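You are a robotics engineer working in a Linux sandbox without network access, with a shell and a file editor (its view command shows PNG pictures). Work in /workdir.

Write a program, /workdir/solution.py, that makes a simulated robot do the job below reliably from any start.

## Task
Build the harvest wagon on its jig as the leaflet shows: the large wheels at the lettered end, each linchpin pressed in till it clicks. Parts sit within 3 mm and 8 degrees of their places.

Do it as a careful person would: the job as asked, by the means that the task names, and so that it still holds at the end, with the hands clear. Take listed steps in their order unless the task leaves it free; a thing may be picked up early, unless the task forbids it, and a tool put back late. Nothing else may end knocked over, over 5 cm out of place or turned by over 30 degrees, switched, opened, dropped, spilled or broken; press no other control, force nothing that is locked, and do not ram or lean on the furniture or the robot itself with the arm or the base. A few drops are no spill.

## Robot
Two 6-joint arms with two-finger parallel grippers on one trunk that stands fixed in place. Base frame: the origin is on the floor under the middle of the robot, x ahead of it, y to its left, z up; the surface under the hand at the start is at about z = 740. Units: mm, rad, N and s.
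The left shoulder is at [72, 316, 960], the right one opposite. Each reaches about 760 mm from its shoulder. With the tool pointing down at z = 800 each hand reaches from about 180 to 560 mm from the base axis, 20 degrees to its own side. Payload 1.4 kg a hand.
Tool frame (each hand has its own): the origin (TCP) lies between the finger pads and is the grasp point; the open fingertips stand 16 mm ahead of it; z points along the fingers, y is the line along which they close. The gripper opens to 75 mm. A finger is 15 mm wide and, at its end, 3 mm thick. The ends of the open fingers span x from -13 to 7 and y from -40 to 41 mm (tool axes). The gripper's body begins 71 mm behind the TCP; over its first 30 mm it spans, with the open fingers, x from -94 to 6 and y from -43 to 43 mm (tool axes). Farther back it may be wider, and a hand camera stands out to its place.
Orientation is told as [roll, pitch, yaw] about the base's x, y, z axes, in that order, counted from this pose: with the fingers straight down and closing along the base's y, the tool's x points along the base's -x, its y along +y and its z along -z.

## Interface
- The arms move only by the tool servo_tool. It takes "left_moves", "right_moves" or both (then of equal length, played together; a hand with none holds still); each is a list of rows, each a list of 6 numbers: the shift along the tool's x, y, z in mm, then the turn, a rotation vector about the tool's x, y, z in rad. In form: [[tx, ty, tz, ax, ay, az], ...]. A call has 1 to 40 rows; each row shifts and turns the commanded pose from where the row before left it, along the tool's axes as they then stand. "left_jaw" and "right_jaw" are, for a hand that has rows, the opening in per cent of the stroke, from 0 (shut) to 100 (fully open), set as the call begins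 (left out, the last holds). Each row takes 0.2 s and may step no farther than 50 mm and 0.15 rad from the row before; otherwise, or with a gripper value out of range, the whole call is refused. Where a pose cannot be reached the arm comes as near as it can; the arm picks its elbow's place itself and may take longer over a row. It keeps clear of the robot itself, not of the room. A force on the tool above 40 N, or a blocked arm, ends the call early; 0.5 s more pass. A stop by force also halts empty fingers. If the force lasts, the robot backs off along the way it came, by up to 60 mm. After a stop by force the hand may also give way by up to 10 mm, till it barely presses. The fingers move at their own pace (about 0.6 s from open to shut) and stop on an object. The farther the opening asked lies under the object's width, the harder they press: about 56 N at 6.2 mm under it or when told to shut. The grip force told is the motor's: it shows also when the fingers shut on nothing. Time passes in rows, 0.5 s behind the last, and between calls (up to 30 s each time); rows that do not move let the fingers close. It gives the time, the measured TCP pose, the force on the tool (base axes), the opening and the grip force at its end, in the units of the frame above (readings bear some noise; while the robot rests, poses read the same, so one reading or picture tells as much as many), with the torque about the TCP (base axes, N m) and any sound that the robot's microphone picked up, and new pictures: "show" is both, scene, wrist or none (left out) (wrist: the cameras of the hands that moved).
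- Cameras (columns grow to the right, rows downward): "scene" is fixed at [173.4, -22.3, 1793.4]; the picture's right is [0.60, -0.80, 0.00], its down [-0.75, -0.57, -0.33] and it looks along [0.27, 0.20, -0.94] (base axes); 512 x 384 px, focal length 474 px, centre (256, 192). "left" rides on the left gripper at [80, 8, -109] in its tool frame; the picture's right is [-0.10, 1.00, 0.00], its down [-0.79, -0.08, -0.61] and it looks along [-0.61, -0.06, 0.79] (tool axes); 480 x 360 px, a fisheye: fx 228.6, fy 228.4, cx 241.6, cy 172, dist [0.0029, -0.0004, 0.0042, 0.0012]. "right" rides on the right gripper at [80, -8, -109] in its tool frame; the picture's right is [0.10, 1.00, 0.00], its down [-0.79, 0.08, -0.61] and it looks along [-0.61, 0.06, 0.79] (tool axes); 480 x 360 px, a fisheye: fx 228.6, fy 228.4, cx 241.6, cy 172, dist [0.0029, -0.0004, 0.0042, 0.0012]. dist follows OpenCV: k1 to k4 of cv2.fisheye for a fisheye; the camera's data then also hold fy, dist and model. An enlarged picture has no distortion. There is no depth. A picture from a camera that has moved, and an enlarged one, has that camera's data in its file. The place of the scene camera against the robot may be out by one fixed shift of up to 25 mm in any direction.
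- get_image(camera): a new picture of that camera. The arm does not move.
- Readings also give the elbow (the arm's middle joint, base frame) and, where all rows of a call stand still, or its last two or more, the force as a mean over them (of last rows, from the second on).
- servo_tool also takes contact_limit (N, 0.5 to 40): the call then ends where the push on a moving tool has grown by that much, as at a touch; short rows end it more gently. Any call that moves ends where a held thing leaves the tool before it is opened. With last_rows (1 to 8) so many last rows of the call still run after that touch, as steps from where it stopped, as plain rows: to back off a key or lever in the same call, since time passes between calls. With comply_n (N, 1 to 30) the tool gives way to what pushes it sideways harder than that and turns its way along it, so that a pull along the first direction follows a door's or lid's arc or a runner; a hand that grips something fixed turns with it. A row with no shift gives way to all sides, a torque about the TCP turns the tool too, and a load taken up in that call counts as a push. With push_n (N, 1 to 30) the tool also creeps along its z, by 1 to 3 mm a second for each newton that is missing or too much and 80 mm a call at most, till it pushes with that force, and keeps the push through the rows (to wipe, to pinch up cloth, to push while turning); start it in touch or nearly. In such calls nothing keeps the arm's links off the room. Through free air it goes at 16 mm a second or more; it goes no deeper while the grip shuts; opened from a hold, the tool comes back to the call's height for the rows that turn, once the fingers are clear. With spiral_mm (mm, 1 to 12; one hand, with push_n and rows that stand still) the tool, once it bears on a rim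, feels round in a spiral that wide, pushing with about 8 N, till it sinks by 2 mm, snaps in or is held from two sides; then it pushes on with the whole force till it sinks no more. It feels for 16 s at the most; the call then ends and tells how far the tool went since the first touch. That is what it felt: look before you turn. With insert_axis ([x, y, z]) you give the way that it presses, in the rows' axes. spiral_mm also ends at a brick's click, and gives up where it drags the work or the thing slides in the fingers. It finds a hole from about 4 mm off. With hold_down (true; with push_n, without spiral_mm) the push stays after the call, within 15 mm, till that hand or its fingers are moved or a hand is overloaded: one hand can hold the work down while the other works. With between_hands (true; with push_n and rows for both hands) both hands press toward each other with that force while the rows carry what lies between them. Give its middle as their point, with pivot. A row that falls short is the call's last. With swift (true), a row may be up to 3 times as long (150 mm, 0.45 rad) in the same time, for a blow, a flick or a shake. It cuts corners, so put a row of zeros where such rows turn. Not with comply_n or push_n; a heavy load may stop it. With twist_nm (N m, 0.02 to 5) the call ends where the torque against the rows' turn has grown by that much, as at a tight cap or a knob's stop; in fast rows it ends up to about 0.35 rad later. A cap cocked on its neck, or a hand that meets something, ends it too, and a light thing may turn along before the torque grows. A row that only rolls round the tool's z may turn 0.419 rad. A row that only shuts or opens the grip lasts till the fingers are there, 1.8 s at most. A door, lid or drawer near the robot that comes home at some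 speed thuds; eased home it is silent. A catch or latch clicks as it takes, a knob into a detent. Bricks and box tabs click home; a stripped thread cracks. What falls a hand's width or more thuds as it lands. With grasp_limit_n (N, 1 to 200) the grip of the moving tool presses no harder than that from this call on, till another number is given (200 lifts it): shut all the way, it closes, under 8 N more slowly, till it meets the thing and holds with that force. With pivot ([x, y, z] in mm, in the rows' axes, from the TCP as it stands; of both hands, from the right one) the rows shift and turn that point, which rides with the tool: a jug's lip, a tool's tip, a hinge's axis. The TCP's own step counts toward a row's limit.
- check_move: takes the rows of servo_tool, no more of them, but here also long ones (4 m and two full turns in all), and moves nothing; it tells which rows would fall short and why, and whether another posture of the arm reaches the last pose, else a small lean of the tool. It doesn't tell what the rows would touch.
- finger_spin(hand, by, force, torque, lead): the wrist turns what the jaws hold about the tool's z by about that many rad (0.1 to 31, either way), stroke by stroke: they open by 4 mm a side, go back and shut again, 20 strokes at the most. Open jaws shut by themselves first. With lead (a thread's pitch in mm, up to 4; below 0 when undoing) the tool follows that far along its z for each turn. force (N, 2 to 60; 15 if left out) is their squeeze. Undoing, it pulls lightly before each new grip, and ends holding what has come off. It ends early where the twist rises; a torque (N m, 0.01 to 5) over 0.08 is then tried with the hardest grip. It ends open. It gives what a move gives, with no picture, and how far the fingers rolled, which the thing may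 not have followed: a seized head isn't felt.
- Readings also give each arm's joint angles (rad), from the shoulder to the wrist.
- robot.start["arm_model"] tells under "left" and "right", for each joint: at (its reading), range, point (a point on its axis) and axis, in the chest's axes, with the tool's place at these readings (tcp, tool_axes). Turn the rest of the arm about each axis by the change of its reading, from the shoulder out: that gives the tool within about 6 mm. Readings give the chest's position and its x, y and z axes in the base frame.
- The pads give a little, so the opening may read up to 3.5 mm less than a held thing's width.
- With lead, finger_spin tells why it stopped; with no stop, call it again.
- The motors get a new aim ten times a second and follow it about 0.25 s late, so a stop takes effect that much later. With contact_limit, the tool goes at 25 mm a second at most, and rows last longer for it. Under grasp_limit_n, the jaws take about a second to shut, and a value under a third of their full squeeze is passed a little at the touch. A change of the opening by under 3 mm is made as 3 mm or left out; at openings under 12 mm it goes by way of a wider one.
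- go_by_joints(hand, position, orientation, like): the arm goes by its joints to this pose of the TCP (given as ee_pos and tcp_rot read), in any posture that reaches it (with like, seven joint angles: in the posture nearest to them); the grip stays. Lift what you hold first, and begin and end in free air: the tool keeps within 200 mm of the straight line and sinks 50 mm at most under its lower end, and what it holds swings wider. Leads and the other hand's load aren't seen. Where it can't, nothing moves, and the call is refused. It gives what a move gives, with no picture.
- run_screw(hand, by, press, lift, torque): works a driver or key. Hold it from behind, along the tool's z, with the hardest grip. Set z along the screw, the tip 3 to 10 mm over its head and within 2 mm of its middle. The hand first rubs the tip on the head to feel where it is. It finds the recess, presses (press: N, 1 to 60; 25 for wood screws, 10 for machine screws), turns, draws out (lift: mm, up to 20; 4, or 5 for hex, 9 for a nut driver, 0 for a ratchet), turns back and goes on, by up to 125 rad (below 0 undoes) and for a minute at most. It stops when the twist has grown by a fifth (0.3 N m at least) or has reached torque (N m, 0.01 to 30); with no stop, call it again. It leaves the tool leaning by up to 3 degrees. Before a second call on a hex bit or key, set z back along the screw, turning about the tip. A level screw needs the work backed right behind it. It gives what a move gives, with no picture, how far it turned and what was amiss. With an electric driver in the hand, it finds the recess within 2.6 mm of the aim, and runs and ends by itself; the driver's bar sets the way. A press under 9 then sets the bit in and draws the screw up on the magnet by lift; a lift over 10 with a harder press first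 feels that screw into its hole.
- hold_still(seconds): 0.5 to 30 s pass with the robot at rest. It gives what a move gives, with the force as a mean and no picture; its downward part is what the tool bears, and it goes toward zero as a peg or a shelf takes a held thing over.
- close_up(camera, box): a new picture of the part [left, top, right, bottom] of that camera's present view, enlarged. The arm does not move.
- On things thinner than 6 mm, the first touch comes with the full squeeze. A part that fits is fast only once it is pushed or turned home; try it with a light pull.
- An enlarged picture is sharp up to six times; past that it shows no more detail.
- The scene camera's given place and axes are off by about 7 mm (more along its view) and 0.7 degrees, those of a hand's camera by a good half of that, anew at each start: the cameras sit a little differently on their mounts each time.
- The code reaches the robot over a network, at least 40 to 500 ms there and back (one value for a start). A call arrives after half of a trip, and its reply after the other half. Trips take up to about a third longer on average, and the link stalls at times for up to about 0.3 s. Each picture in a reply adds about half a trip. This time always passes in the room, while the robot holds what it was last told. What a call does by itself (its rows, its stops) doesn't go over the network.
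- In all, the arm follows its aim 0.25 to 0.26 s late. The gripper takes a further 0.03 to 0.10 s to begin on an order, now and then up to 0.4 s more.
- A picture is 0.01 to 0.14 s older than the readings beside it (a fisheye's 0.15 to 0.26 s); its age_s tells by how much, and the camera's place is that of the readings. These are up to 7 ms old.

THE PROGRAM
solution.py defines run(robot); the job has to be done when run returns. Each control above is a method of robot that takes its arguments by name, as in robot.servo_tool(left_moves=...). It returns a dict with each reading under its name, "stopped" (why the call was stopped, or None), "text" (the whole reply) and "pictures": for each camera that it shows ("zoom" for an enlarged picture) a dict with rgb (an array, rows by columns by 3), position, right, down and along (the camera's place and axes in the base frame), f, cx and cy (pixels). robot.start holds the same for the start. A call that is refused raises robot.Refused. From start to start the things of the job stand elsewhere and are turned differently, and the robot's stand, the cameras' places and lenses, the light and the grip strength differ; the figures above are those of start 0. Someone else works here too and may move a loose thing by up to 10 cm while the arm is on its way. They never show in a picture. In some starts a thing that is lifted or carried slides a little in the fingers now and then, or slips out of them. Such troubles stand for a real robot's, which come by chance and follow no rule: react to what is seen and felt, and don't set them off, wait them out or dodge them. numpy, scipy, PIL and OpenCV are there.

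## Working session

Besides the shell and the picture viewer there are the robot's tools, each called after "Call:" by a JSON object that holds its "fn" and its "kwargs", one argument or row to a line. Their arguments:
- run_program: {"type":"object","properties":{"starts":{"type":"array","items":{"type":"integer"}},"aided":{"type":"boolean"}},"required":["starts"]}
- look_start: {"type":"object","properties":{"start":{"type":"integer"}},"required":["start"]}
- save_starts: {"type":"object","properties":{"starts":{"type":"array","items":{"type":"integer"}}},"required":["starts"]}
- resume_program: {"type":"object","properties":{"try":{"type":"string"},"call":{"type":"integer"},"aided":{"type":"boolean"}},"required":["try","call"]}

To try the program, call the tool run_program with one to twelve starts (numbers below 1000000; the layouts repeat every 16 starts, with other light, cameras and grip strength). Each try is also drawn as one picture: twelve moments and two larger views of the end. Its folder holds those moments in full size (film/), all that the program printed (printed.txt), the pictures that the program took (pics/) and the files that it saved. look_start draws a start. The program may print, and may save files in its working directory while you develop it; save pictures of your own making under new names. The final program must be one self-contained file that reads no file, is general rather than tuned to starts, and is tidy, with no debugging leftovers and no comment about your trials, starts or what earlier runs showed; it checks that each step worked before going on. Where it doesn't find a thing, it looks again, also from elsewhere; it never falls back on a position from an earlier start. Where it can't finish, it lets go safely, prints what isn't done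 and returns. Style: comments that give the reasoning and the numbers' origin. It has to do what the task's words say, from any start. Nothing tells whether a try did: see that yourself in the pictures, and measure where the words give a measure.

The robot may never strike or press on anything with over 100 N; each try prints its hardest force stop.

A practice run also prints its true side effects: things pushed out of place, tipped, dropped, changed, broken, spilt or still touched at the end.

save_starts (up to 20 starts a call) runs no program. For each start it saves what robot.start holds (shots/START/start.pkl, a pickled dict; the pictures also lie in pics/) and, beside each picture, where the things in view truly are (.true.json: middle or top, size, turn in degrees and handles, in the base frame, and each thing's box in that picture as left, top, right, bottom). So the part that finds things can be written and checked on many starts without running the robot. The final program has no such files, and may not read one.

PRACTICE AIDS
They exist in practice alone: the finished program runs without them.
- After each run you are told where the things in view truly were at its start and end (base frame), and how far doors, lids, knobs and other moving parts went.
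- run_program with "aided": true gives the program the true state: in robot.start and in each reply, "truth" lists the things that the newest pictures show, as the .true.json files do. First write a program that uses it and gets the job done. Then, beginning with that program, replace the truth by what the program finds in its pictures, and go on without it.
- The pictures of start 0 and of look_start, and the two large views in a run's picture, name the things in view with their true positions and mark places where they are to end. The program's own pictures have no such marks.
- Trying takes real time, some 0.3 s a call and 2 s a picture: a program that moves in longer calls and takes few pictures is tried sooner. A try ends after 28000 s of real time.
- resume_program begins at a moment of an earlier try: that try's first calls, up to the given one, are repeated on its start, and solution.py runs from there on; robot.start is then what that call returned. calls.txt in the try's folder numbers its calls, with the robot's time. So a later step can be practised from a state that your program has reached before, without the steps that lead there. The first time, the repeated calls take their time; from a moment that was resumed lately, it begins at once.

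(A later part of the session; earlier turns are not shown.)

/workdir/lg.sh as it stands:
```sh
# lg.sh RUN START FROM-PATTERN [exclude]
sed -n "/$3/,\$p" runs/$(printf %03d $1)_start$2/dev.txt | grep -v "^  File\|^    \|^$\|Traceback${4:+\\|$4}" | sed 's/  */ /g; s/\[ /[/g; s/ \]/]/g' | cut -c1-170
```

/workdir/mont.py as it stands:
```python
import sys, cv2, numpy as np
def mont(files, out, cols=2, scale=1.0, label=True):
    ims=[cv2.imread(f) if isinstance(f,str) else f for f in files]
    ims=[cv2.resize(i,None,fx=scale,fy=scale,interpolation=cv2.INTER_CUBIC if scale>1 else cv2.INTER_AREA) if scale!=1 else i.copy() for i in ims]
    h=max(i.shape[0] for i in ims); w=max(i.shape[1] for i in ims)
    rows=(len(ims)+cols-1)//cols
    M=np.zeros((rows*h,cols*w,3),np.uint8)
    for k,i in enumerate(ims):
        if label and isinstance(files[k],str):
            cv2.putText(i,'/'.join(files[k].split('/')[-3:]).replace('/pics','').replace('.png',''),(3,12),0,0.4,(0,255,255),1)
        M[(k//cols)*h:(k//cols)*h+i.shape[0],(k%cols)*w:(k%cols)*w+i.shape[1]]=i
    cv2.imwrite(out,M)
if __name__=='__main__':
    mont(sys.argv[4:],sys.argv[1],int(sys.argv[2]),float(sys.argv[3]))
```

```bash
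cd /workdir; cat src/cell.py; sed -n 295,335p src/job.py
```

```text
# ---------------------------------------------------------------------------------------- what is on the table

NEEDED = {RACK: 2, BLOCK: 1, LARGE: 2, SMALL: 2, SIDE: 2, PUMPKIN: 1, PIN: 4}
HOLDERS = {RACK, BLOCK}
RESTING = np.array([8, 8, 1.5, 0.03, 0.03, 0.2])   # how far a thing that rests on something may be off its guess
# Real things score 0.55 to 0.85 and shadows up to 0.35. Seen edge on against its pale rack, a stake side may score 0.4.
# A pin is so small that a dark corner may pass for one with 0.5.
SURE, SURE_IN_RACK, SURE_OF_PIN = 0.48, 0.35, 0.56
# The robot's trunk as the cameras show it: the beam that the arms stand on, its column, the mast and the shoulders.
TRUNK = Shape([box((-70, 171), (-425, 425), (797, 861)), box((-70, 80), (-100, 100), (0, 800)), box((-70, 40), (-60, 60), (860, 1800))]
              + [box((15, 105), (y - 45, y + 45), (860, 1000)) for y in (-300, 300)])


class Thing:
    def __init__(self, kind, T, score=1.0):
        self.kind, self.pose, self.found, self.score = kind, T, T, score
        self.mounted, self.setbacks = False, 0

    @property
    def body(self):
        return self.kind.shape, self.pose

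    @property
    def centre(self):
        return apply(self.pose, self.kind.shape.centre)

    def gap_to(self, other):
        return gap(carried(self.pose, self.kind.balls), [other.body])

    def overlaps(self, other):
        near = min(self.kind.shape.radius, other.kind.shape.radius) / 3
        return length(self.centre - other.centre) < near or self.gap_to(other) < -2

    def astray(self):
        """How far it is from where it was found, as a share of the 5 cm or the 30 degrees that are allowed."""
        twist = twist_of(self.pose @ inv(self.found), self.found[:3, 3])
        return max(length(twist[:3]) / 50, length(twist[3:]) / np.radians(30))

    def rides_on(self, other):
        """Whether it moves when the other does: it is the other, or it stands in that holder."""
        return self is other or (other.kind in HOLDERS and not self.mounted and self.centre[2] > TABLE + 12
                                 and self.gap_to(other) < 1)


class TopView:
    """A picture laid flat on the plane `height` above the table and sorted by colour, against the table's green."""
    CELL = 2.5
    GRID = np.stack(np.meshgrid(np.arange(160, 1000, CELL), np.arange(-650, 750, CELL), indexing='ij'), -1)

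    def __init__(self, picture, height):
        points = np.insert(self.GRID, 2, TABLE + height, 2)
        pixels = picture.project(points.reshape(-1, 3)).reshape(self.GRID.shape)
        seen = picture.inside(pixels)
        F = features(picture.sample(pixels))
        green = seen & (F[..., 2] / 0.9 - F[..., 1] / 1.8 > 0.1) & (F[..., 1] < 0.05)
        light, warm, yellow = np.moveaxis(F - (np.median(F[green], 0) if green.any() else features(RGB[0])), -1, 0)
        # The bounds lie between the materials' values in features().
        self.red = seen & (warm > 1.1) & (yellow < 0.1)
        self.orange = seen & (warm > 0.9) & (yellow > 0.3)
        self.wood = seen & (warm > 0.25) & (warm < 1.0) & (yellow > -0.03) & (light > -0.2)
        self.white = seen & (warm - yellow > 0.15) & (warm < 0.5) & (yellow < 0) & (light > 0.05)
        self.table = seen & (np.abs(warm) < 0.13) & (light > -0.3) & ~self.white
        # Black things are told from shadows by being darker than all round them, within a wheel's width.
        around = cv2.morphologyEx(light, cv2.MORPH_CLOSE, np.ones((9, 9), np.uint8))
        self.black = seen & (around - light > 0.16) & (light < -0.12) & (warm < 0.8)
        self.contrast = np.abs(light)

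    def blobs(self, mask, least, most):
        """The points of each patch of that area (mm²), those that stand out most from the table first."""
        _, labels, stats, _ = cv2.connectedComponentsWithStats(mask.astype(np.uint8))
        patches = [labels == i for i, cells in enumerate(stats[:, cv2.CC_STAT_AREA]) if i and least < cells * self.CELL ** 2 < most]
        return [self.GRID[patch] for patch in sorted(patches, key=lambda patch: -self.contrast[patch].max())]

    def slabs(self, mask, size, most):
        """Poses on the table of the oblongs of this size that the mask fills best and the table borders."""
        image = mask.astype(np.float32) - self.table
        k = np.arange(-48, 49) * self.CELL
        offsets = np.stack(np.meshgrid(k, k, indexing='ij'), -1)
        scores, yaws = [], np.arange(0, 180, 6)
        for yaw in yaws:
            outside = (np.abs(offsets @ turn(Z, yaw)[:2, :2]) - np.array(size) / 2).max(-1)
            inner, border = outside < 0, (outside > 2) & (outside < 12)
            scores.append(cv2.filter2D(image, -1, (inner / inner.sum() - border / border.sum()).astype(np.float32)))
        best, score, found = np.argmax(scores, 0), np.max(scores, 0), []
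        while len(found) < most and score.max() > 0.8:   # of a possible 2
            i = np.unravel_index(score.argmax(), score.shape)
            found.append(shift((*self.GRID[i], TABLE)) @ turn(Z, yaws[best[i]]))
            score[np.linalg.norm(self.GRID - self.GRID[i], axis=-1) < 70] = 0
        return found


class Cell:
    """The wagon, the things round it and the two hands, in a world frame that the wagon fixes."""

    def __init__(self, robot):
        self.robot, self.things, self.sightings = robot, [], []
        self.doubted = []       # spots where a thing was thought to be in vain; only a hand's camera may find one there again
        self.base = np.eye(4)   # the robot's base frame in the world
        self.wagon, self.scene, self.leaflet, self.clicks = None, None, [], 0
        self.hands = [Hand(self, 'left'), Hand(self, 'right')]

    def read(self, reply):
        self.clicks += 'heard: snap' in reply['text']
        for hand in self.hands:
            hand.read(reply)
            hand.carry()

    def play(self, ways, **options):
        """Moves one hand or both through their joints' aims. A stop or a shortfall is Trouble."""
        rows = {hand.side: hand.rows(aims) for hand, aims in ways.items()}
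        for batch in np.array_split(range(n := max(map(len, rows.values()))), (n + 39) // 40):
            moves = {f'{side}_moves': [own[i] if i < len(own) else [0] * 6 for i in batch] for side, own in rows.items()}
            reply = self.robot.servo_tool(**moves, **options)
            self.read(reply)
            if reply['stopped'] or 'out of reach' in reply['text']:
                self.read(self.robot.hold_still(seconds=0.6))   # till the soft joints have stopped swinging
                for hand in ways:
                    hand.rest()
                raise Trouble(reply['stopped'] or 'a pose was out of reach')

    def other(self, hand):
        return self.hands[hand is self.hands[0]]

    def all_of(self, kind):
        return [thing for thing in self.things if thing.kind is kind]

    def missing(self):
        return [kind for kind, number in NEEDED.items() if len(self.all_of(kind)) < number]

    def holders(self):
        return [thing for thing in self.things if thing.kind in HOLDERS]

    def forget(self, thing):
        self.things = [known for known in self.things if not known.rides_on(thing)]

    def bodies(self, *without):
        return ([thing.body for thing in self.things if thing not in without]
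                + [(WAGON, self.wagon)] * (self.wagon is not None and WAGON not in without))

    def scenery(self, *without):
        """All that may hide an edge or lie behind it."""
        return self.bodies(*without) + [body for hand in self.hands if hand not in without for body in hand.bodies()] + self.leaflet

    def surroundings(self):
        """What the arms keep away from, besides the job's own things.

        The table ends about 370 mm left of the wagon and a wall follows. To the right of the job's things lies
        other work: it is low near the robot, and a leaflet stands farther back. Fingertips may brush the table.
        """
        y = self.wagon[1, 3]
        right = min([y - 330] + [thing.centre[1] - 60 for thing in self.things]) - 90
        room_ = Shape([box((0, 1500), (-1500, 1500), (0, TABLE - 2)), box((-500, 1500), (y + 480, 1500), (0, 2000)),
                       box((180, 1500), (-1500, right), (0, TABLE + 90)), box((560, 1500), (-1500, right), (0, 1100))])
        return [(room_, np.eye(4)), (TRUNK, self.base)] + self.leaflet

    # ---- calibration

    def sight_wagon(self, pictures, spread, search):
        """Fits the wagon to pictures of one camera and corrects that camera's pose in them. None if it isn't seen."""
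        centre = apply(self.wagon, 50 * Z)
        fit = Fit(pictures, [(WAGON, self.wagon)], self.scenery(WAGON), centre, spread, search=search,
                  rounds=(8, 6, 4, 3, 1.5) if search > 10 else (4, 2.5, 1.5))
        if fit.agreement < 0.55 or fit.count < 50:
            return None
        for picture in pictures:
            picture.camera = inv(fit.motion) @ picture.camera
        return fit

    def calibrate(self):
        """Least squares for the base's pose and the arms' errors, from all the camera poses that the wagon gave."""
        centre = apply(self.wagon, 50 * Z)
        usual = np.r_[np.zeros(6), USUAL_ERRORS, USUAL_ERRORS]
        spread = np.r_[30, 30, 8, 0.004, 0.008, 0.06, ERROR_SPREAD, ERROR_SPREAD]
        # Backlash and bending that the model lacks leave about 0.8 mm and 0.2 degrees.
        slack = np.diag([0.8 ** 2] * 3 + [0.0035 ** 2] * 3)
        for _ in range(3):
            x = np.concatenate([twist_of(self.base, centre)] + [hand.errors for hand in self.hands])
            normal, pull = np.diag(spread ** -2), (usual - x) / spread ** 2
            for hand, q, camera, covariance in self.sightings:
                T, arm = hand.tool_at(q), hand.jacobian(q + hand.bend(q), apply(inv(self.base), centre))
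                tilt = np.c_[np.cross(T[:3, :3].T, centre - apply(T, PINCH * Z)), T[:3, :3].T].T
                own = np.c_[arm, arm * hand.levers(q), tilt]
                J = np.hstack([np.eye(6)] + [own * (hand is other) for other in self.hands])
                weighted = J.T @ np.linalg.inv(covariance + slack)
                normal += weighted @ J
                pull += weighted @ twist_of(camera @ inv(T @ hand.mount), centre)
            x += np.linalg.solve(normal, pull)
            self.base = motion(x[:6], centre)
            for hand, errors in zip(self.hands, np.split(x[6:], 2)):
                hand.errors = errors

    # ---- finding things

    def find_wagon(self, picture):
        view = TopView(picture, BED_TOP)
        best = None
        for slab, yaw in itertools.product(view.slabs(view.red, (190, 90), 2), (0, 180)):
            T = slab @ turn(Z, yaw)
            fit = Fit([picture], [(WAGON, T)], self.scenery(), T[:3, 3], (20, 20, 20, 0.04, 0.04, 0.1), search=20)
            if fit.agreement > 0.5 and fit.count > (best[0] if best else 50):
                best = fit.count, fit.motion @ T
        if best:
            T = best[1]
            self.wagon = shift((*T[:2, 3], TABLE)) @ turn(Z, np.degrees(np.arctan2(T[1, 0], T[0, 0])))

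    def best_of(self, kind, guesses, pictures, search, without=(), least=SURE):
        """The thing at the guess that scores best after fitting; None if no guess is borne out."""
        others, picture, ranked = self.scenery(*without), pictures[-1], []
        for T in guesses:
            scale = picture.scale(T[:3, 3])
            line = Outline(picture, (kind.shape, T), others, np.clip(kind.shape.radius * scale / 10, 1.5, 6))
            if len(line.points) > 8:
                ranked.append((line.best_shift(max(search * scale, 2))[1] if len(guesses) > 1 else 1, len(ranked), T))
        found = []
        for _, _, T in sorted(ranked, reverse=True)[:5]:
            fit = Fit(pictures, [(kind.shape, T)], others, apply(T, kind.shape.centre), RESTING, search=search,
                      rounds=(6, 4, 3, 1.5))
            DEV.setdefault('cands', []).append((kind.name, fit.motion @ T, getattr(picture, "call", 0), fit.agreement, fit.score, fit.count, fit.expected))  #D
            if fit.score > least and fit.count >= max(22, fit.expected / 3):
                found.append(Thing(kind, fit.motion @ T, fit.score))
        return max(found, key=lambda thing: thing.score, default=None)

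    def adopt(self, found):
        """Adds those of the things found that are missing and have room where they seem to be, the surest first."""
        for thing in sorted(filter(None, found), key=lambda thing: -thing.score):
            rivals = [known for known in self.things if (known.kind in HOLDERS) == (thing.kind in HOLDERS)]
            if thing.kind in self.missing() and self.near_job(thing.centre) and not any(map(thing.overlaps, rivals)):
                self.things.append(thing)

    def near_job(self, point):
        """The kit is laid out round the wagon; what lies elsewhere belongs to the floor, the robot or other work."""
        x, y, _ = point - self.wagon[:3, 3]
        return -300 < x < 300 and -480 < y < 400

    def survey(self, eye, wide):
        """Seeks whatever is missing. Colours suggest the places; a model's fit to an enlargement decides."""
        if HOLDERS & set(self.missing()):
            view = TopView(wide, 16)
            for kind, size, mask in ((RACK, (200, 100), view.wood | view.white), (BLOCK, (170, 40), view.wood)):
                if kind in self.missing():
                    self.adopt([self.best_of(kind, [T], [wide], 10) for T in view.slabs(mask, size, NEEDED[kind] + 2)])
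        for rack in self.all_of(RACK):
            if {LARGE, SMALL, SIDE} & set(self.missing()) and eye.sees(rack.centre):
                self.adopt(self.contents(rack, eye))
        for kind in (PUMPKIN, SIDE, LARGE, SMALL, PIN):
            for thing in self.strays(kind, eye, wide) if kind in self.missing() else ():
                self.adopt([thing])
                if kind not in self.missing():
                    break

    def contents(self, rack, eye):
        """The wheels and the stake side in a rack, by the arrangement that explains its picture best."""
        pictures = [eye.zoom(rack.centre + 20 * Z, 270)]
        inside = [thing for thing in self.things if thing is not rack and thing.rides_on(rack)]
        ways = [[self.best_of(kind, [rack.pose @ turn(Z, yaw) @ T], pictures, 3, inside, SURE_IN_RACK)
                 for kind, T in rack_places(mirror).items()] for yaw in (0, 180) for mirror in (1, -1)]
        return max(ways, key=lambda found: sum(thing.score for thing in found if thing))

    def strays(self, kind, eye, wide):
        """Tries this kind of thing on each patch of its colours that no known thing explains."""
        view, origin, radius = TopView(wide, 10), wide.camera[:3, 3], kind.shape.radius
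        mask = {PUMPKIN: view.orange, PIN: view.black, SIDE: view.white}.get(kind, view.black | view.white)
        rays = np.insert(view.GRID[mask], 2, TABLE + 10, 1) - origin
        behind = cast(self.scenery(), origin, rays / np.linalg.norm(rays, axis=1)[:, None])[1]
        mask[mask] = np.isin(behind, [MATERIAL[name] for name in ('table', 'wood', 'red')])
        if kind is not PIN:   # joins up a wheel's spokes or a side's rails
            mask = cv2.morphologyEx(mask.astype(np.uint8), cv2.MORPH_CLOSE, np.ones((7, 7), np.uint8))
        blobs = [blob for blob in view.blobs(mask, radius ** 2 / 5, 8 * radius ** 2) if self.near_job(np.r_[blob.mean(0), 0])]
        for blob in blobs[:14]:
            ray = unit(np.r_[blob.mean(0), TABLE + 10] - origin)
            under = origin + ray * cast(self.bodies(), origin, ray[None])[0][0]
            guesses = kind.resting_on(under, ray)
            if under[2] > TABLE + 1:   # it may also lie on the table, in front of what the ray meets
                guesses += kind.resting_on(origin + ray * (TABLE - origin[2]) / ray[2], ray)
            if kind is PIN:
                guesses += [T for block in self.all_of(BLOCK) for T in block.pose @ BLOCK_HOLES
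                            if length(np.cross(apply(T, 7.5 * Z) - origin, ray)) < 12]
            picture = eye.zoom(under + 10 * ray / ray[2], 3 * radius + 40)
            thing = self.best_of(kind, guesses, [picture], 4 + radius / 5, least=SURE_OF_PIN if kind is PIN else SURE)
            if thing and (wide.fisheye or all(length(thing.centre - spot) > 10 for spot in self.doubted)):
                yield thing

    def find_leaflet(self, picture):
        """The white patch beyond the wagon's tongue. It leans back by about 30 degrees, so a prism on that patch,
        leaning by 20, holds it."""
        view = TopView(picture, 0)
        x, y = np.moveaxis(view.GRID - self.wagon[:2, 3], -1, 0)
        blob = max(view.blobs(view.white & (x > 155) & (x < 420) & (np.abs(y) < 330), 5000, np.inf), key=len, default=None)
        if blob is not None:
            corners = blob[ConvexHull(blob).vertices]
            prism = Solid([(x + 0.35 * z, y, TABLE + z) for x, y in corners for z in (0, 300)])
            self.leaflet = [(Shape([prism]), np.eye(4))]
    def put_back(self):
        for holder in self.holders():
            while holder.astray() > 0.8 and self.drag(holder, lambda: holder.astray() < 0.6):
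                pass

    def make_way(self, plan):
        """Where no way leads home a rack may be to blame: it may hold the part too far off, or crowd the place."""
        thing, place = plan.thing, plan.place
        for rack in self.all_of(RACK):
            if thing.rides_on(rack) and self.drag(rack, lambda: self.best_pick([Plan(self, thing, place)])):
                return True
            crowds = not plan.feasible and gap(np.r_[place.pose[:3, 3], 100][None], [rack.body]) < 0
            if crowds and self.drag(rack, lambda: Plan(self, thing, place).feasible):
                return True
        return False

    def make_room(self, thing):
        """A part that lies against a holder leaves no room for a finger."""
        return any(thing.gap_to(holder) < 12 and not thing.rides_on(holder) and self.drag(holder, lambda: thing.gap_to(holder) > 17)
                   for holder in self.holders())

    def line_up(self, giver, taker, search):
        """The taker looks at the thing and the giver at the taker's fingertips: each view gives the other's depth."""
        thing, spread = giver.held, np.diag([3.0, 3, 3, 0.01, 0.01, 0.01]) ** 2
        picture = taker.eye().zoom(thing.centre, 2 * (thing.kind.shape.radius + search) + 10)
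        fit = Fit([picture], [thing.body], self.scenery(thing), thing.centre, spread, search=search, rounds=(8, 5, 3, 1.5))
        if fit.agreement > 0.45:
            taker.correct(inv(fit.motion))
            spread = fit.covariance + spread / 100
        elif search > 10:
            raise Trouble(f'the {taker.side} hand does not see the {thing.kind.name}')
        if search < 10 and thing.kind is PIN:
            bodies = taker.bodies(fingers=TIPS)
            fit = Fit([giver.eye().zoom(apply(taker.tool, PINCH * Z), 60)], bodies[:2], self.scenery(taker) + bodies[2:],
                      thing.centre, spread, search=search, rounds=(8, 5, 3, 1.5))
            if fit.agreement > 0.6 and fit.count > 15:
                taker.correct(fit.motion)

    def hand_over(self, giver, G, grasp, tool):
        thing, taker = giver.held, self.other(giver)
        say('hand over', G[:3, 3], 'leans', [np.degrees(np.arccos(-T[2, 2])).round() for T in (G, G @ giver.grip @ tool)], grasp.point, grasp.width)  #D
```

```bash
cd /workdir; cat src/parts.py; bash lg.sh 38 121 "===== pumpkin" "settle\|fit WAGON\|review" | cut -c1-190 | head -70
```

```text
# --------------------------------------------------------------------------------------------------- the parts
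# All sizes were measured in enlarged pictures of the kit and of the gripper.

BED_TOP, AXLE_RADIUS, AXLE_END, PIN_HOLE = 68.0, 4.5, 85.7, 76.5
AXLES = {'large wheel': (-62.0, 36.0), 'small wheel': (62.0, 30.0)}  # x and z; the lettered end is at -x
BOLSTER, HUB = 44.8, 12.0                                            # half their lengths along the axle
WHEEL_HOME = 57.5                                                    # the middle of the hub's play on the axle
SOCKETS = (30.0, 37.0)
KEEL = 27.0                                                          # half the width on which it rests, loose
ON_AXLE = turn(X, -90)                                               # lays z along the wagon's y


def wagon_shape():
    """The origin is on the table under the peg; x points to the headboard."""
    solids = [box((-95, 95), (-45, 45), (54, BED_TOP), 'red'), box((87, 95), (-45, 45), (67, 108), 'red'),
              lathe([(67, 4), (81.3, 4), (82.5, 2.8)], 'wood', sides=16),
              box((-52, 52), (-35.5, 35.5), (0, 42), 'wood', 0), box((-12, 12), (-52, 52), (0, 4)),     # jig
              box((-53, 53), (-KEEL, KEEL), (40, 54), 'wood', 0),
              box((90, 149), (-5, 5), (36, 44)), box((141, 149), (-20, 20), (36, 44)),                  # tongue
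              box((-95.1, -94), (-38, 38), (55.5, 66.5))]                                               # letters
    t = np.linspace(0, 2 * np.pi, 16, endpoint=False)
    for (x, z), s in itertools.product(AXLES.values(), (1, -1)):
        solids.append(lathe([(s * 40, AXLE_RADIUS), (s * (AXLE_END - 1), AXLE_RADIUS), (s * AXLE_END, 3.5)], 'wood',
                            place=shift((x, 0, z)) @ ON_AXLE, sides=24))
        rim = np.c_[1.8 * np.cos(t), s * PIN_HOLE + 1.8 * np.sin(t), np.sqrt(4.56 ** 2 - (1.8 * np.cos(t)) ** 2)]
        solids.append(Solid(np.vstack([rim, rim * (1, 1, 0)]) + (x, 0, z), 'bore', 3))
    solids += [box((x - 7, x + 7), (-BOLSTER, BOLSTER), (z - 8, 63), 'wood', 0.5) for x, z in AXLES.values()]
    solids += [box((x - 4.3, x + 4.3), (y - 4.3, y + 4.3), (67, BED_TOP + 0.02), 'socket')
               for x, y in itertools.product(*((-v, v) for v in SOCKETS))]
    return Shape(solids)


WAGON = wagon_shape()

# The gripper, a little larger than life. A finger is a wedge, given by sections: z, x from, x to, thickness.
WEDGE = [(16, -3.8, 7, 2.3), (4, -14, 7.3, 4.4), (-22, -37, 7.5, 11.5), (-66, -76, 8, 28)]
FINGERS = {s: Shape([Solid([(x, s * y, z) for z, x0, x1, thick in pair for x in (x0, x1) for y in (0, thick)])
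                     for pair in zip(WEDGE, WEDGE[1:])]) for s in (1, -1)}
PALM = Shape([box((-94, 7), (-44, 44), (-101, -68)),
              lathe([(-175, 33), (-100, 33)], place=shift(-44 * X), sides=10),                  # motor
              box((-20, 80), (-13, 13), (-130, -114)),                                          # camera's stalk
              Solid(apply(pose(rot(-0.66 * Y), (80, 0, -109)), box((-12, 12), (-20, 20), (-26, 0)).corners))])
PALM_CORNERS = np.vstack([PALM[0].corners, PALM[3].corners])
# The last 12 mm of each finger as its own camera sees them; they tell where that camera sits.
TIPS = {s: Shape([Solid([(x, s * y, z) for x, z, thick in ((5.5, 16, 1.7), (-3.6, 16, 2), (6.5, 15, 2), (7, 3, 4.6),
                                                          (-14.8, 3, 4.2)) for y in (0, thick)], 'black'),
                  box((-16, 8), (-s, 6 * s), (-20, 3.5))] + FINGERS[s][1:]) for s in (1, -1)}
TIP = np.array([1.5, 0, 16])   # the middle of the shut fingers' ends
PINCH = 10.0  # things are held this far ahead of the TCP, where the pads reach 6 mm beyond them on all sides


def as_balls(shape, spacings, radii):
    return np.vstack([np.insert(solid.skin(spacing), 3, radius, 1)
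                      for solid, spacing, radius in zip(shape, spacings, radii)])


# Only the fingertips are steered by eye, so the parts farther back get a wider berth.
FINGER_BALLS = {s: as_balls(FINGERS[s], (3, 5, 9), (0, 0.7, 2)) for s in (1, -1)}
PALM_BALLS = as_balls(PALM, (13, 25, 15, 10), (3, 6, 3, 2))


def gripper(T, opening, fingers=FINGERS):
    return [(fingers[s], T @ shift(s * opening / 2 * Y)) for s in (1, -1)] + [(PALM, T)]


def gripper_balls(opening):
    return np.vstack([FINGER_BALLS[s] + (0, s * opening / 2, 0, 0) for s in (1, -1)] + [PALM_BALLS])


class Grasp:
    """A tool pose in a part's frame: the spot `pad` (x, z) of the pads closes on `point`, where it is `width` wide."""

    def __init__(self, point, attitude, width, cost, pad=(0, PINCH)):
        self.point, self.width, self.cost = np.array(point, float), width, cost
        self.tool = shift(point) @ attitude @ shift((-pad[0], 0, -pad[1]))
        # The openings for coming in and for letting go; below 12 mm the fingers would first swing wider.
        self.opening, self.release = max(width + 7, 12.5), max(width + 4, 12.5)


class Kind:
    """A sort of thing: its shape, the turns that leave it alike, the ways to hold it and the ways it can rest."""

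    def __init__(self, name, solids, grasps=(), spins=1, flip=None, tilts=(0,)):
        self.name, self.shape, self.round = name, Shape(solids), spins > 2
        self.balls = as_balls(solids, [max(3, self.shape.radius / 8)] * len(solids), [0] * len(solids))
        alike = [turn(Z, 360 * i / spins) for i in range(spins)]
        self.alike = np.array(alike + ([T @ flip for T in alike] if flip is not None else []))
        itself = [(self.shape, np.eye(4))]
        self.grasps = [g for g in grasps if gap(carried(g.tool, gripper_balls(g.opening)), itself) > 1.5]
        rests = [turn(X, tilt) @ shift(-self.shape.centre) for tilt in tilts]
        self.rests = [shift(-apply(T, self.balls[:, :3])[:, 2].min() * Z) @ T for T in rests]

    def resting_on(self, point, ray):
        """All the poses in which it would rest at the height of `point`, with its middle on the ray through it."""
        return [shift(point + (ray / ray[2] - Z) * apply(T, self.shape.centre)[2]) @ turn(Z, yaw) @ T
                for T in self.rests for yaw in np.arange(0, 360, 350 / self.shape.radius)]

    def nose(self, T, way):
        """The point of its axis that leads when the thing goes that way from this pose."""
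        ahead = np.sign(way @ T[:3, 2])
        return Z * ahead * (self.balls[:, 2] * ahead).max()


def from_above(lean, roll=0):
    """The tool's attitude when it closes along y and comes down z, leaning about y and rolled about x (degrees)."""
    return turn(X, roll) @ turn(Y, lean) @ pose(DOWN)


def wheel_kind(name, R):
    """The axis is z. Held across its tread it can go all the way home; by its faces it can be reached from afar."""
    solids = [lathe([(-4.4, R - 0.6), (-3.8, R), (3.8, R), (4.4, R - 0.6)], 'black', sides=40),
              lathe([(-4.43, R - 1.85), (4.43, R - 1.85)], 'white', sides=40),
              lathe([(-4.46, R - 6), (4.46, R - 6)], sides=20),                                 # web and spokes
              lathe([(-HUB, 9), (HUB, 9)], 'white', sides=24)]
    grasps = [Grasp(0 * X, from_above(90 + a), 2 * R, abs(a) / 60 + (z - 10) / 10, (0, z))
              for a in range(-90, 91, 15) for z in (10, 12.5)]
    grasps += [Grasp((R - 5) * X, turn(X, 90) @ from_above(90 + a), 8.8, 1 + abs(a) / 60, (0, 11)) for a in range(-60, 61, 15)]
    # It rests on its tread, on its hub's end, or propped on both.
    return Kind(name, solids, grasps, 48, turn(X, 180), (90, 0, np.degrees(np.arctan2(HUB - 4.4, R - 9.6))))


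def pin_kind():
    """The origin is under the head. The shaft serves to lend it to the other hand."""
    solids = [lathe([(0, 3.7), (1.8, 5.5), (12, 5.5), (15, 3.5)], 'black', sides=24),
              lathe([(-13, 0.6), (-11, 1.6), (0.5, 1.6)], 'steel', sides=12)]
    # Far off, the hand has to lie flat and yet keep its camera up, so the leans are finer there.
    leans = [*range(-135, 136, 15)]
    grasps = [Grasp(z * Z, from_above(a), width, cost + min(abs(a), 360 - a) / 150, (1.5, 13))
              for z, width, cost, angles in ((7.5, 11, 0, leans), (11, 11, 0.2, leans + [-64, -56, -52, -48]),
                                             (-9, 3.2, 0, range(75, 241, 15))) for a in angles]
    # End to end it can be taken from right beside something, but only to be laid down elsewhere.
    grasps += [Grasp(1 * Z, turn(X, s * 90) @ from_above(90), 28, 2, (3, 13)) for s in (1, -1)]
    return Kind('linchpin', solids, grasps, 48, tilts=(90,))


def pumpkin_kind():
    """Eight lobes, whose grooves are 8 per cent deep, and a stem."""
    profile = [(0, 15.7), (5.3, 23), (15, 26.1), (25, 26.1), (34.7, 23), (40, 15.7)]
    t = np.radians(np.linspace(-22.5, 22.5, 7))
    arc = np.c_[np.cos(t), np.sin(t), 0 * t] * (0.92 + 0.08 * np.cos(4 * t))[:, None]
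    lobe = np.vstack([np.vstack([r * arc, 0 * Z]) + z * Z for z, r in profile])
    solids = [Solid(apply(turn(Z, a), lobe), 'orange') for a in range(0, 360, 45)]
    solids.append(lathe([(39.8, 4), (52, 2.8)], 'stem', sides=12))
    grasps = [Grasp((20 + abs(roll) / 10) * Z, from_above(a, roll), 52.5, abs(a) / 90 + abs(roll) / 20, (0, 8 + abs(roll) / 10))
              for a in range(-120, 121, 12) for roll in (0, -15, 15, -30, 30)]
    # Farthest off, only the stem can be reached: the hand has to lie so flat that its camera needs the stem's height.
    grasps += [Grasp(48 * Z, from_above(a), 6.5, 2, (2, 13)) for a in range(-68, -47, 2)]
    return Kind('pumpkin', solids, grasps, 48, tilts=(0, 90))


def side_kind():
    """The origin is midway between the stakes' feet; x runs along the rails."""
    solids = [box((-77.8, 77.8), (-4.35, 4.35), z, 'white') for z in ((13.4, 25.4), (37.7, 50))]
    solids += [box((x - 4, x + 4), (-3.9, 3.9), (0, 53), 'wood') for x in (-SOCKETS[0], SOCKETS[0])]
    grasps = [Grasp((x, 0, 43.5), from_above(a), 8.7, abs(a) / 90 + abs(x) / 25)
              for x in (0, -15, 15, -45, 45) for a in range(-60, 61, 10)]
    # Lying flat, it is taken across both rails.
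    grasps += [Grasp((x, 0, 31.7), turn(X, s * 90) @ from_above(a), 36.6, 1 + abs(a) / 90, (0, 13))
               for x in (0, -55, 55) for s in (1, -1) for a in (0, -30, 30)]
    return Kind('stake side', solids, grasps, 2, tilts=(0, 90))


LARGE, SMALL = wheel_kind('large wheel', 27.9), wheel_kind('small wheel', 21.9)
PIN, PUMPKIN, SIDE = pin_kind(), pumpkin_kind(), side_kind()
RACK = Kind('rack', [box((-100, 100), (-50, 50), (0, 16), 'wood')])
BLOCK = Kind('pin block', [box((-85, 85), (-20, 20), (0, 16), 'wood')],
             [Grasp((x, 0, 10), from_above(a), 40, abs(a) / 90 + abs(x) / 50) for x in range(-60, 61, 20) for a in (-30, 0, 30)], 2)
BLOCK_HOLES = [shift((x, 0, 16)) for x in (-63, -21, 21, 63)]


def rack_places(mirror):
    """Where a rack holds its parts. The two racks are mirror images."""
    return {LARGE: shift((-58, -30 * mirror, 34.5)) @ ON_AXLE, SMALL: shift((52, -30 * mirror, 28.5)) @ ON_AXLE,
            SIDE: shift((0, 30 * mirror, 3))}
[58 95s] ===== pumpkin
[58 95s] pick pumpkin [610.87 -169.86 766.73] right lean 23.0 [0. 0. 20.] 52.5
[62 108s] fit PUMPKIN look_at pics [62] agree 0.93 n 222/246 move [-1.77 -3.33 -0.38] [0.02 -0.89 0.75] sd [0.28 0.11 0.23]
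[64 113s] fit PUMPKIN look_at pics [64] agree 0.98 n 225/232 move [0.22 0.54 -0.48] [-0.13 0.23 0.29] sd [0.25 0.11 0.18]
[65 117s] at [0.87 0.23 -0.26 -0. 0. 0.]
[66 118s] opening 50.4 52.5
[68 120s] fit PUMPKIN check_grip pics [68] agree 0.95 n 89/99 move [0.28 0.1 0.37] [0.26 -0.8 -0.16] sd [0.69 0.24 0.81]
[68 120s] grip [-0.41 0.02 7.77] [0.01 -0.84 0.17]
[68 120s] insert pumpkin right lean 23.0 q [0.72 1.06 0.81 0.86 1.58 0.08]
[69 124s] TEXT ['stopped in row 6 (right hand): the held thing left the tool; the commanded pose is now the measured one'] stopped in row 6 (right hand): the held thing l
[70 125s] TROUBLE pumpkin stopped in row 6 (right hand): the held thing left the tool; the commanded pose is now the measured one
[91 132s] search -150 140 ['pumpkin']
[96 157s] search -150 -140 ['pumpkin']
[101 174s] search -150 280 ['pumpkin']
[104 184s] search -150 -320 ['pumpkin']
[108 197s] search 0 140 ['pumpkin']
[112 207s] search 0 -140 ['pumpkin']
[117 224s] search 0 280 ['pumpkin']
[120 231s] search 0 -320 ['pumpkin']
[124 243s] search 150 140 ['pumpkin']
[127 251s] search 150 -140 ['pumpkin']
[131 265s] search 150 280 ['pumpkin']
[134 272s] search 150 -320 ['pumpkin']
[136 275s] TROUBLE pumpkin no pumpkin can be found and reached
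[160 289s] search -150 140 ['pumpkin']
[165 313s] search -150 -140 ['pumpkin']
[169 328s] search -150 280 ['pumpkin']
[172 337s] search -150 -320 ['pumpkin']
[175 342s] pick pumpkin [545.62 -55.77 766.42] right lean 18.0 [0. 0. 21.5] 52.5
[179 360s] fit PUMPKIN look_at pics [179] agree 0.53 n 95/179 move [0.06 -3.94 -0.21] [-0.51 0.2 2.21] sd [0.38 0.39 0.48]
[182 370s] fit PUMPKIN look_at pics [182] agree 0.58 n 98/168 move [-0.44 0.42 -0.75] [-0.68 0.25 1.49] sd [0.35 0.45 0.42]
[184 376s] at [-2.86 -0.86 -2.42 0. -0. 0.]
[185 378s] opening 48.6 52.5
[187 380s] fit PUMPKIN check_grip pics [187] agree 0.88 n 143/174 move [-0.69 -0.93 -1.78] [-9.13 12.32 -0.07] sd [0.19 0.2 0.23]
[187 380s] grip [1.57 -0.27 10.9] [-0.75 15.31 0.27]
[187 380s] hand over [363.26 -4.49 885.87] leans [np.float64(54.0), np.float64(61.0)] [0. 0. 20.] 52.5
[190 393s] fit PUMPKIN check_grip pics [190] agree 0.92 n 139/156 move [0.09 -0.02 0.03] [-1.16 0.18 -1.1] sd [0.14 0.3 0.15]
[190 393s] grip [1.61 -0.35 10.93] [-0.91 16.92 0.22]
[194 404s] fit PUMPKIN line_up pics [194] agree 0.63 n 106/170 move [-1.98 1.34 -0.55] [-0.17 -0.04 -0.31] sd [0.37 0.34 0.72]
[197 414s] fit PUMPKIN line_up pics [197] agree 0.62 n 107/175 move [-0.17 -1.08 -0.5] [-0.15 0. -0.21] sd [0.28 0.27 0.6]
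[200 424s] fit PUMPKIN line_up pics [200] agree 0.62 n 99/163 move [-0.13 -0.18 -0.45] [-0.11 -0.05 -0.17] sd [0.28 0.26 0.72]
[202 430s] at [3.85 -0.93 -4.53 0.01 0.01 0.01]
[203 431s] opening 50.4 52.5
[207 439s] fit PUMPKIN check_grip pics [207] agree 0.60 n 105/177 move [-2.69 -2.07 -3.79] [-3.82 0.6 1.08] sd [0.26 0.19 0.51]
[207 439s] grip [-2.42 0.08 12.47] [-0.56 3.9 0.73]
[207 439s] insert pumpkin left lean 28.0 q [0.51 0.61 1.63 0.41 1.59 -0.03]
[211 450s] fit PUMPKIN check_grip pics [211] agree 0.29 n 37/131 move [0.2 -0.23 -0.03] [0.96 1.12 -0.16] sd [0.51 0.39 0.6]
[215 460s] fit PUMPKIN check_grip pics [215] agree 0.59 n 80/135 move [0.31 -0.27 -0.25] [3.03 3.89 -0.09] sd [0.46 0.26 0.31]
[215 460s] grip [-2.68 0. 12.88] [-1.09 8.8 1.06]
[215 460s] miss [-7.14 3.35 0.] short 15.67 tilt [3.85 4.95 -0.46]
[217 473s] miss [-7.05 2.95 0.] short 14.06 tilt [0.61 1.06 0.02]
[219 473s] fit PUMPKIN check_grip pics [219] agree 0.52 n 64/130 move [-0.24 0.06 0.15] [0.64 0.81 -0.09] sd [0.49 0.3 0.32]
[219 473s] grip [-2.56 -0.07 12.63] [-1.18 9.82 1.19]
[219 473s] miss [-7.97 3.29 0.] short 14.93 tilt [1.15 1.87 -0.13]
[219 473s] NOT IN
[222 484s] watch [-25.63 -223.93 227.15]
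[229 492s] fit PUMPKIN check_grip pics [227, 229] agree 0.63 n 148/245 move [0.9 -0.58 -0.63] [0.07 -0.66 0.15] sd [0.13 0.13 0.12]
[229 492s] grip [-3.13 -0.1 13.73] [-1.59 9.29 1.24]
[229 492s] miss [-6.74 2.46 0.] short 14.23 tilt [0.84 0.95 0.2]
[231 506s] miss [-6.21 1.51 0.] short 13.77 tilt [0.46 1.35 -0.25]
[235 506s] fit PUMPKIN check_grip pics [233, 235] agree 0.61 n 145/247 move [-0.09 0.08 0.07] [0.84 0.83 0.11] sd [0.13 0.13 0.13]
[235 506s] grip [-3.06 -0.08 13.61] [-1.93 10.42 1.26]
[235 506s] miss [-6.53 2.21 0.] short 14.38 tilt [1.21 2.07 0.12]
[235 506s] NOT IN
[242 518s] fit PUMPKIN check_grip pics [240, 242] agree 0.56 n 130/240 move [-0.01 0.15 0.09] [0.34 0.43 -0.07] sd [0.13 0.12 0.12]
[242 518s] grip [-3.04 0.04 13.48] [-1.96 10.96 1.35]
[242 518s] miss [-6.58 2.19 0.] short 14.4 tilt [1.05 1.8 -0.28]
[244 531s] miss [3. -3.26 0.] short 14.67 tilt [-0.33 0.18 -0.36]
[248 531s] fit PUMPKIN check_grip pics [246, 248] agree 0.27 n 58/221 move [-0.27 0.05 1.1] [0.05 -0.04 0.01] sd [0.2 0.19 0.23]
[248 531s] miss [2.74 -3.37 0.] short 15.35 tilt [-0.39 0.04 -0.35]
```

```bash
cd /workdir; export OMP_NUM_THREADS=1; python3 ov.py 38 121 3 0.85 179 187 207 211 227 229; bash lg.sh 38 121 "===== pumpkin" "settle\|fit WAGON\|review\|miss\|check_grip\|NOT IN\| grip " | cut -c1-170 | tail -n +38 | head -80
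```

```text
6
[207 439s] insert pumpkin left lean 28.0 q [0.51 0.61 1.63 0.41 1.59 -0.03]
[222 484s] watch [-25.63 -223.93 227.15]
[368 749s] TROUBLE pumpkin the pumpkin does not go in
[390 768s] insert pumpkin left lean 35.0 q [0.56 0.54 1.79 0.22 1.81 0.36]
[402 808s] watch [46.27 -273.27 159.94]
[542 1048s] TROUBLE pumpkin the pumpkin does not go in
[564 1068s] insert pumpkin left lean 35.0 q [0.44 0.57 1.74 0.29 1.3 -0.41]
[577 1112s] watch [-54.09 -231.45 214.26]
[717 1351s] TROUBLE pumpkin the pumpkin does not go in
[738 1369s] lay down [285.67 -146.32 766.91]
[742 1399s] TROUBLE pumpkin the pumpkin has to be taken anew
[768 1417s] search -150 140 ['pumpkin']
[771 1440s] search -150 -140 ['pumpkin']
[776 1457s] search -150 280 ['pumpkin']
[779 1466s] search -150 -320 ['pumpkin']
[783 1480s] search 0 140 ['pumpkin']
[786 1486s] search 0 -140 ['pumpkin']
[789 1492s] pick pumpkin [304.03 -177.54 766.19] right lean 43.0 [0. 0. 20.] 52.5
[793 1506s] fit PUMPKIN look_at pics [793] agree 0.47 n 109/231 move [-2.57 1.6 1.59] [0.14 0.71 -3.15] sd [0.12 0.25 0.48]
[796 1516s] fit PUMPKIN look_at pics [796] agree 0.41 n 95/230 move [0.12 0.13 0.42] [0.33 1.48 -0.3] sd [0.12 0.22 0.44]
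[796 1516s] TROUBLE pumpkin the pumpkin is not where it was
[821 1535s] search -150 140 ['pumpkin']
[824 1557s] search -150 -140 ['pumpkin']
[829 1574s] search -150 280 ['pumpkin']
[832 1583s] search -150 -320 ['pumpkin']
[836 1597s] search 0 140 ['pumpkin']
[839 1604s] search 0 -140 ['pumpkin']
[842 1609s] pick pumpkin [304.01 -177.57 766.02] left lean 45.0 [0. 0. 20.] 52.5
[847 1631s] fit PUMPKIN look_at pics [847] agree 0.56 n 129/233 move [0.86 -2.08 0.08] [1.06 1.24 -5.83] sd [0.29 0.5 0.3]
[850 1641s] fit PUMPKIN look_at pics [850] agree 0.62 n 140/229 move [-0.93 -0.44 0.25] [1.08 1.2 -1.76] sd [0.19 0.42 0.23]
[852 1648s] at [1.42 0.67 0.46 0. 0. 0.]
[853 1649s] opening 51.1 52.5
[855 1651s] insert pumpkin left lean 45.0 q [0.2 1.02 1.22 0.98 0.82 1.44]
[867 1684s] watch [-131.39 -164.86 240.74]
[880 1710s] stroke 4 [-2.8 0.8 -0.6] [-0.3 0.2 0.2]
[885 1717s] stroke 8 [1.3 1. 0.1] [0.1 -0.3 0.2]
[890 1724s] stroke 8 [-0.7 -0.8 -1.1] [0.5 0. 0.8]
[898 1735s] fit PUMPKIN look_at pics [898] agree 0.90 n 205/235 move [-1.07 1.92 0.13] [0.36 0.37 -0.26] sd [0.09 0.15 0.48]
[898 1735s] ===== left stake side
[898 1735s] pick stake side [537.01 273.84 769.45] left lean 10.0 [-15. 0. 43.5] 8.7
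[902 1747s] fit SIDE look_at pics [902] agree 0.91 n 151/192 move [-3.7 1.47 -0.24] [-0.32 0.75 -0.08] sd [0.59 0.3 1.33]
[905 1757s] fit SIDE look_at pics [905] agree 0.90 n 221/276 move [-0.58 -0.06 -0.04] [-0.01 0.08 0.] sd [0.95 0.2 0.99]
[907 1764s] at [-1.47 -0.23 -1.05 0. -0. -0.]
[908 1765s] opening 7.9 8.7
[910 1767s] insert left stake side left lean 10.0 q [0.45 0.78 1.24 0.96 1.69 0.41]
[924 1805s] watch [-175.85 -209.72 165.81]
[938 1831s] stroke 4 [-4. 2.8 0.] [-0.6 -0.2 -0.6]
[943 1838s] stroke 8 [-2.8 0.2 0.6] [0.6 0. 0.7]
[951 1847s] fit SIDE look_at pics [951] agree 0.85 n 207/321 move [-0.84 -1.87 0.65] [0.5 0.06 -0.22] sd [0.38 0.1 0.75]
[951 1847s] ===== right stake side
[951 1847s] pick stake side [439.07 -147.44 768.69] right lean 20.0 [0. 0. 43.5] 8.7
[956 1860s] fit SIDE look_at pics [956] agree 0.90 n 143/183 move [-1.46 -1.15 1.68] [-0.44 0.17 -0.05] sd [0.56 0.26 0.68]
[958 1866s] fit SIDE look_at pics [958] agree 0.89 n 153/199 move [-0.06 -0.34 -0.09] [-0.28 0.1 -0.] sd [0.4 0.25 0.51]
[959 1869s] at [0.17 -0.09 -0.39 0. -0. -0.]
[960 1871s] opening 7.9 8.7
[962 1873s] insert right stake side right lean 20.0 q [0.69 1.05 0.77 1.05 1.77 0.68]
[973 1903s] stroke 4 [-2.2 -1.9 0.6] [0.7 0.3 0.3]
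[978 1907s] fit SIDE look_at pics [978] agree 0.93 n 239/329 move [0.87 1.75 3.35] [-0.47 0.01 0.01] sd [0.32 0.08 0.47]
[981 1912s] real 2068 cpu 181 pictures 608
```

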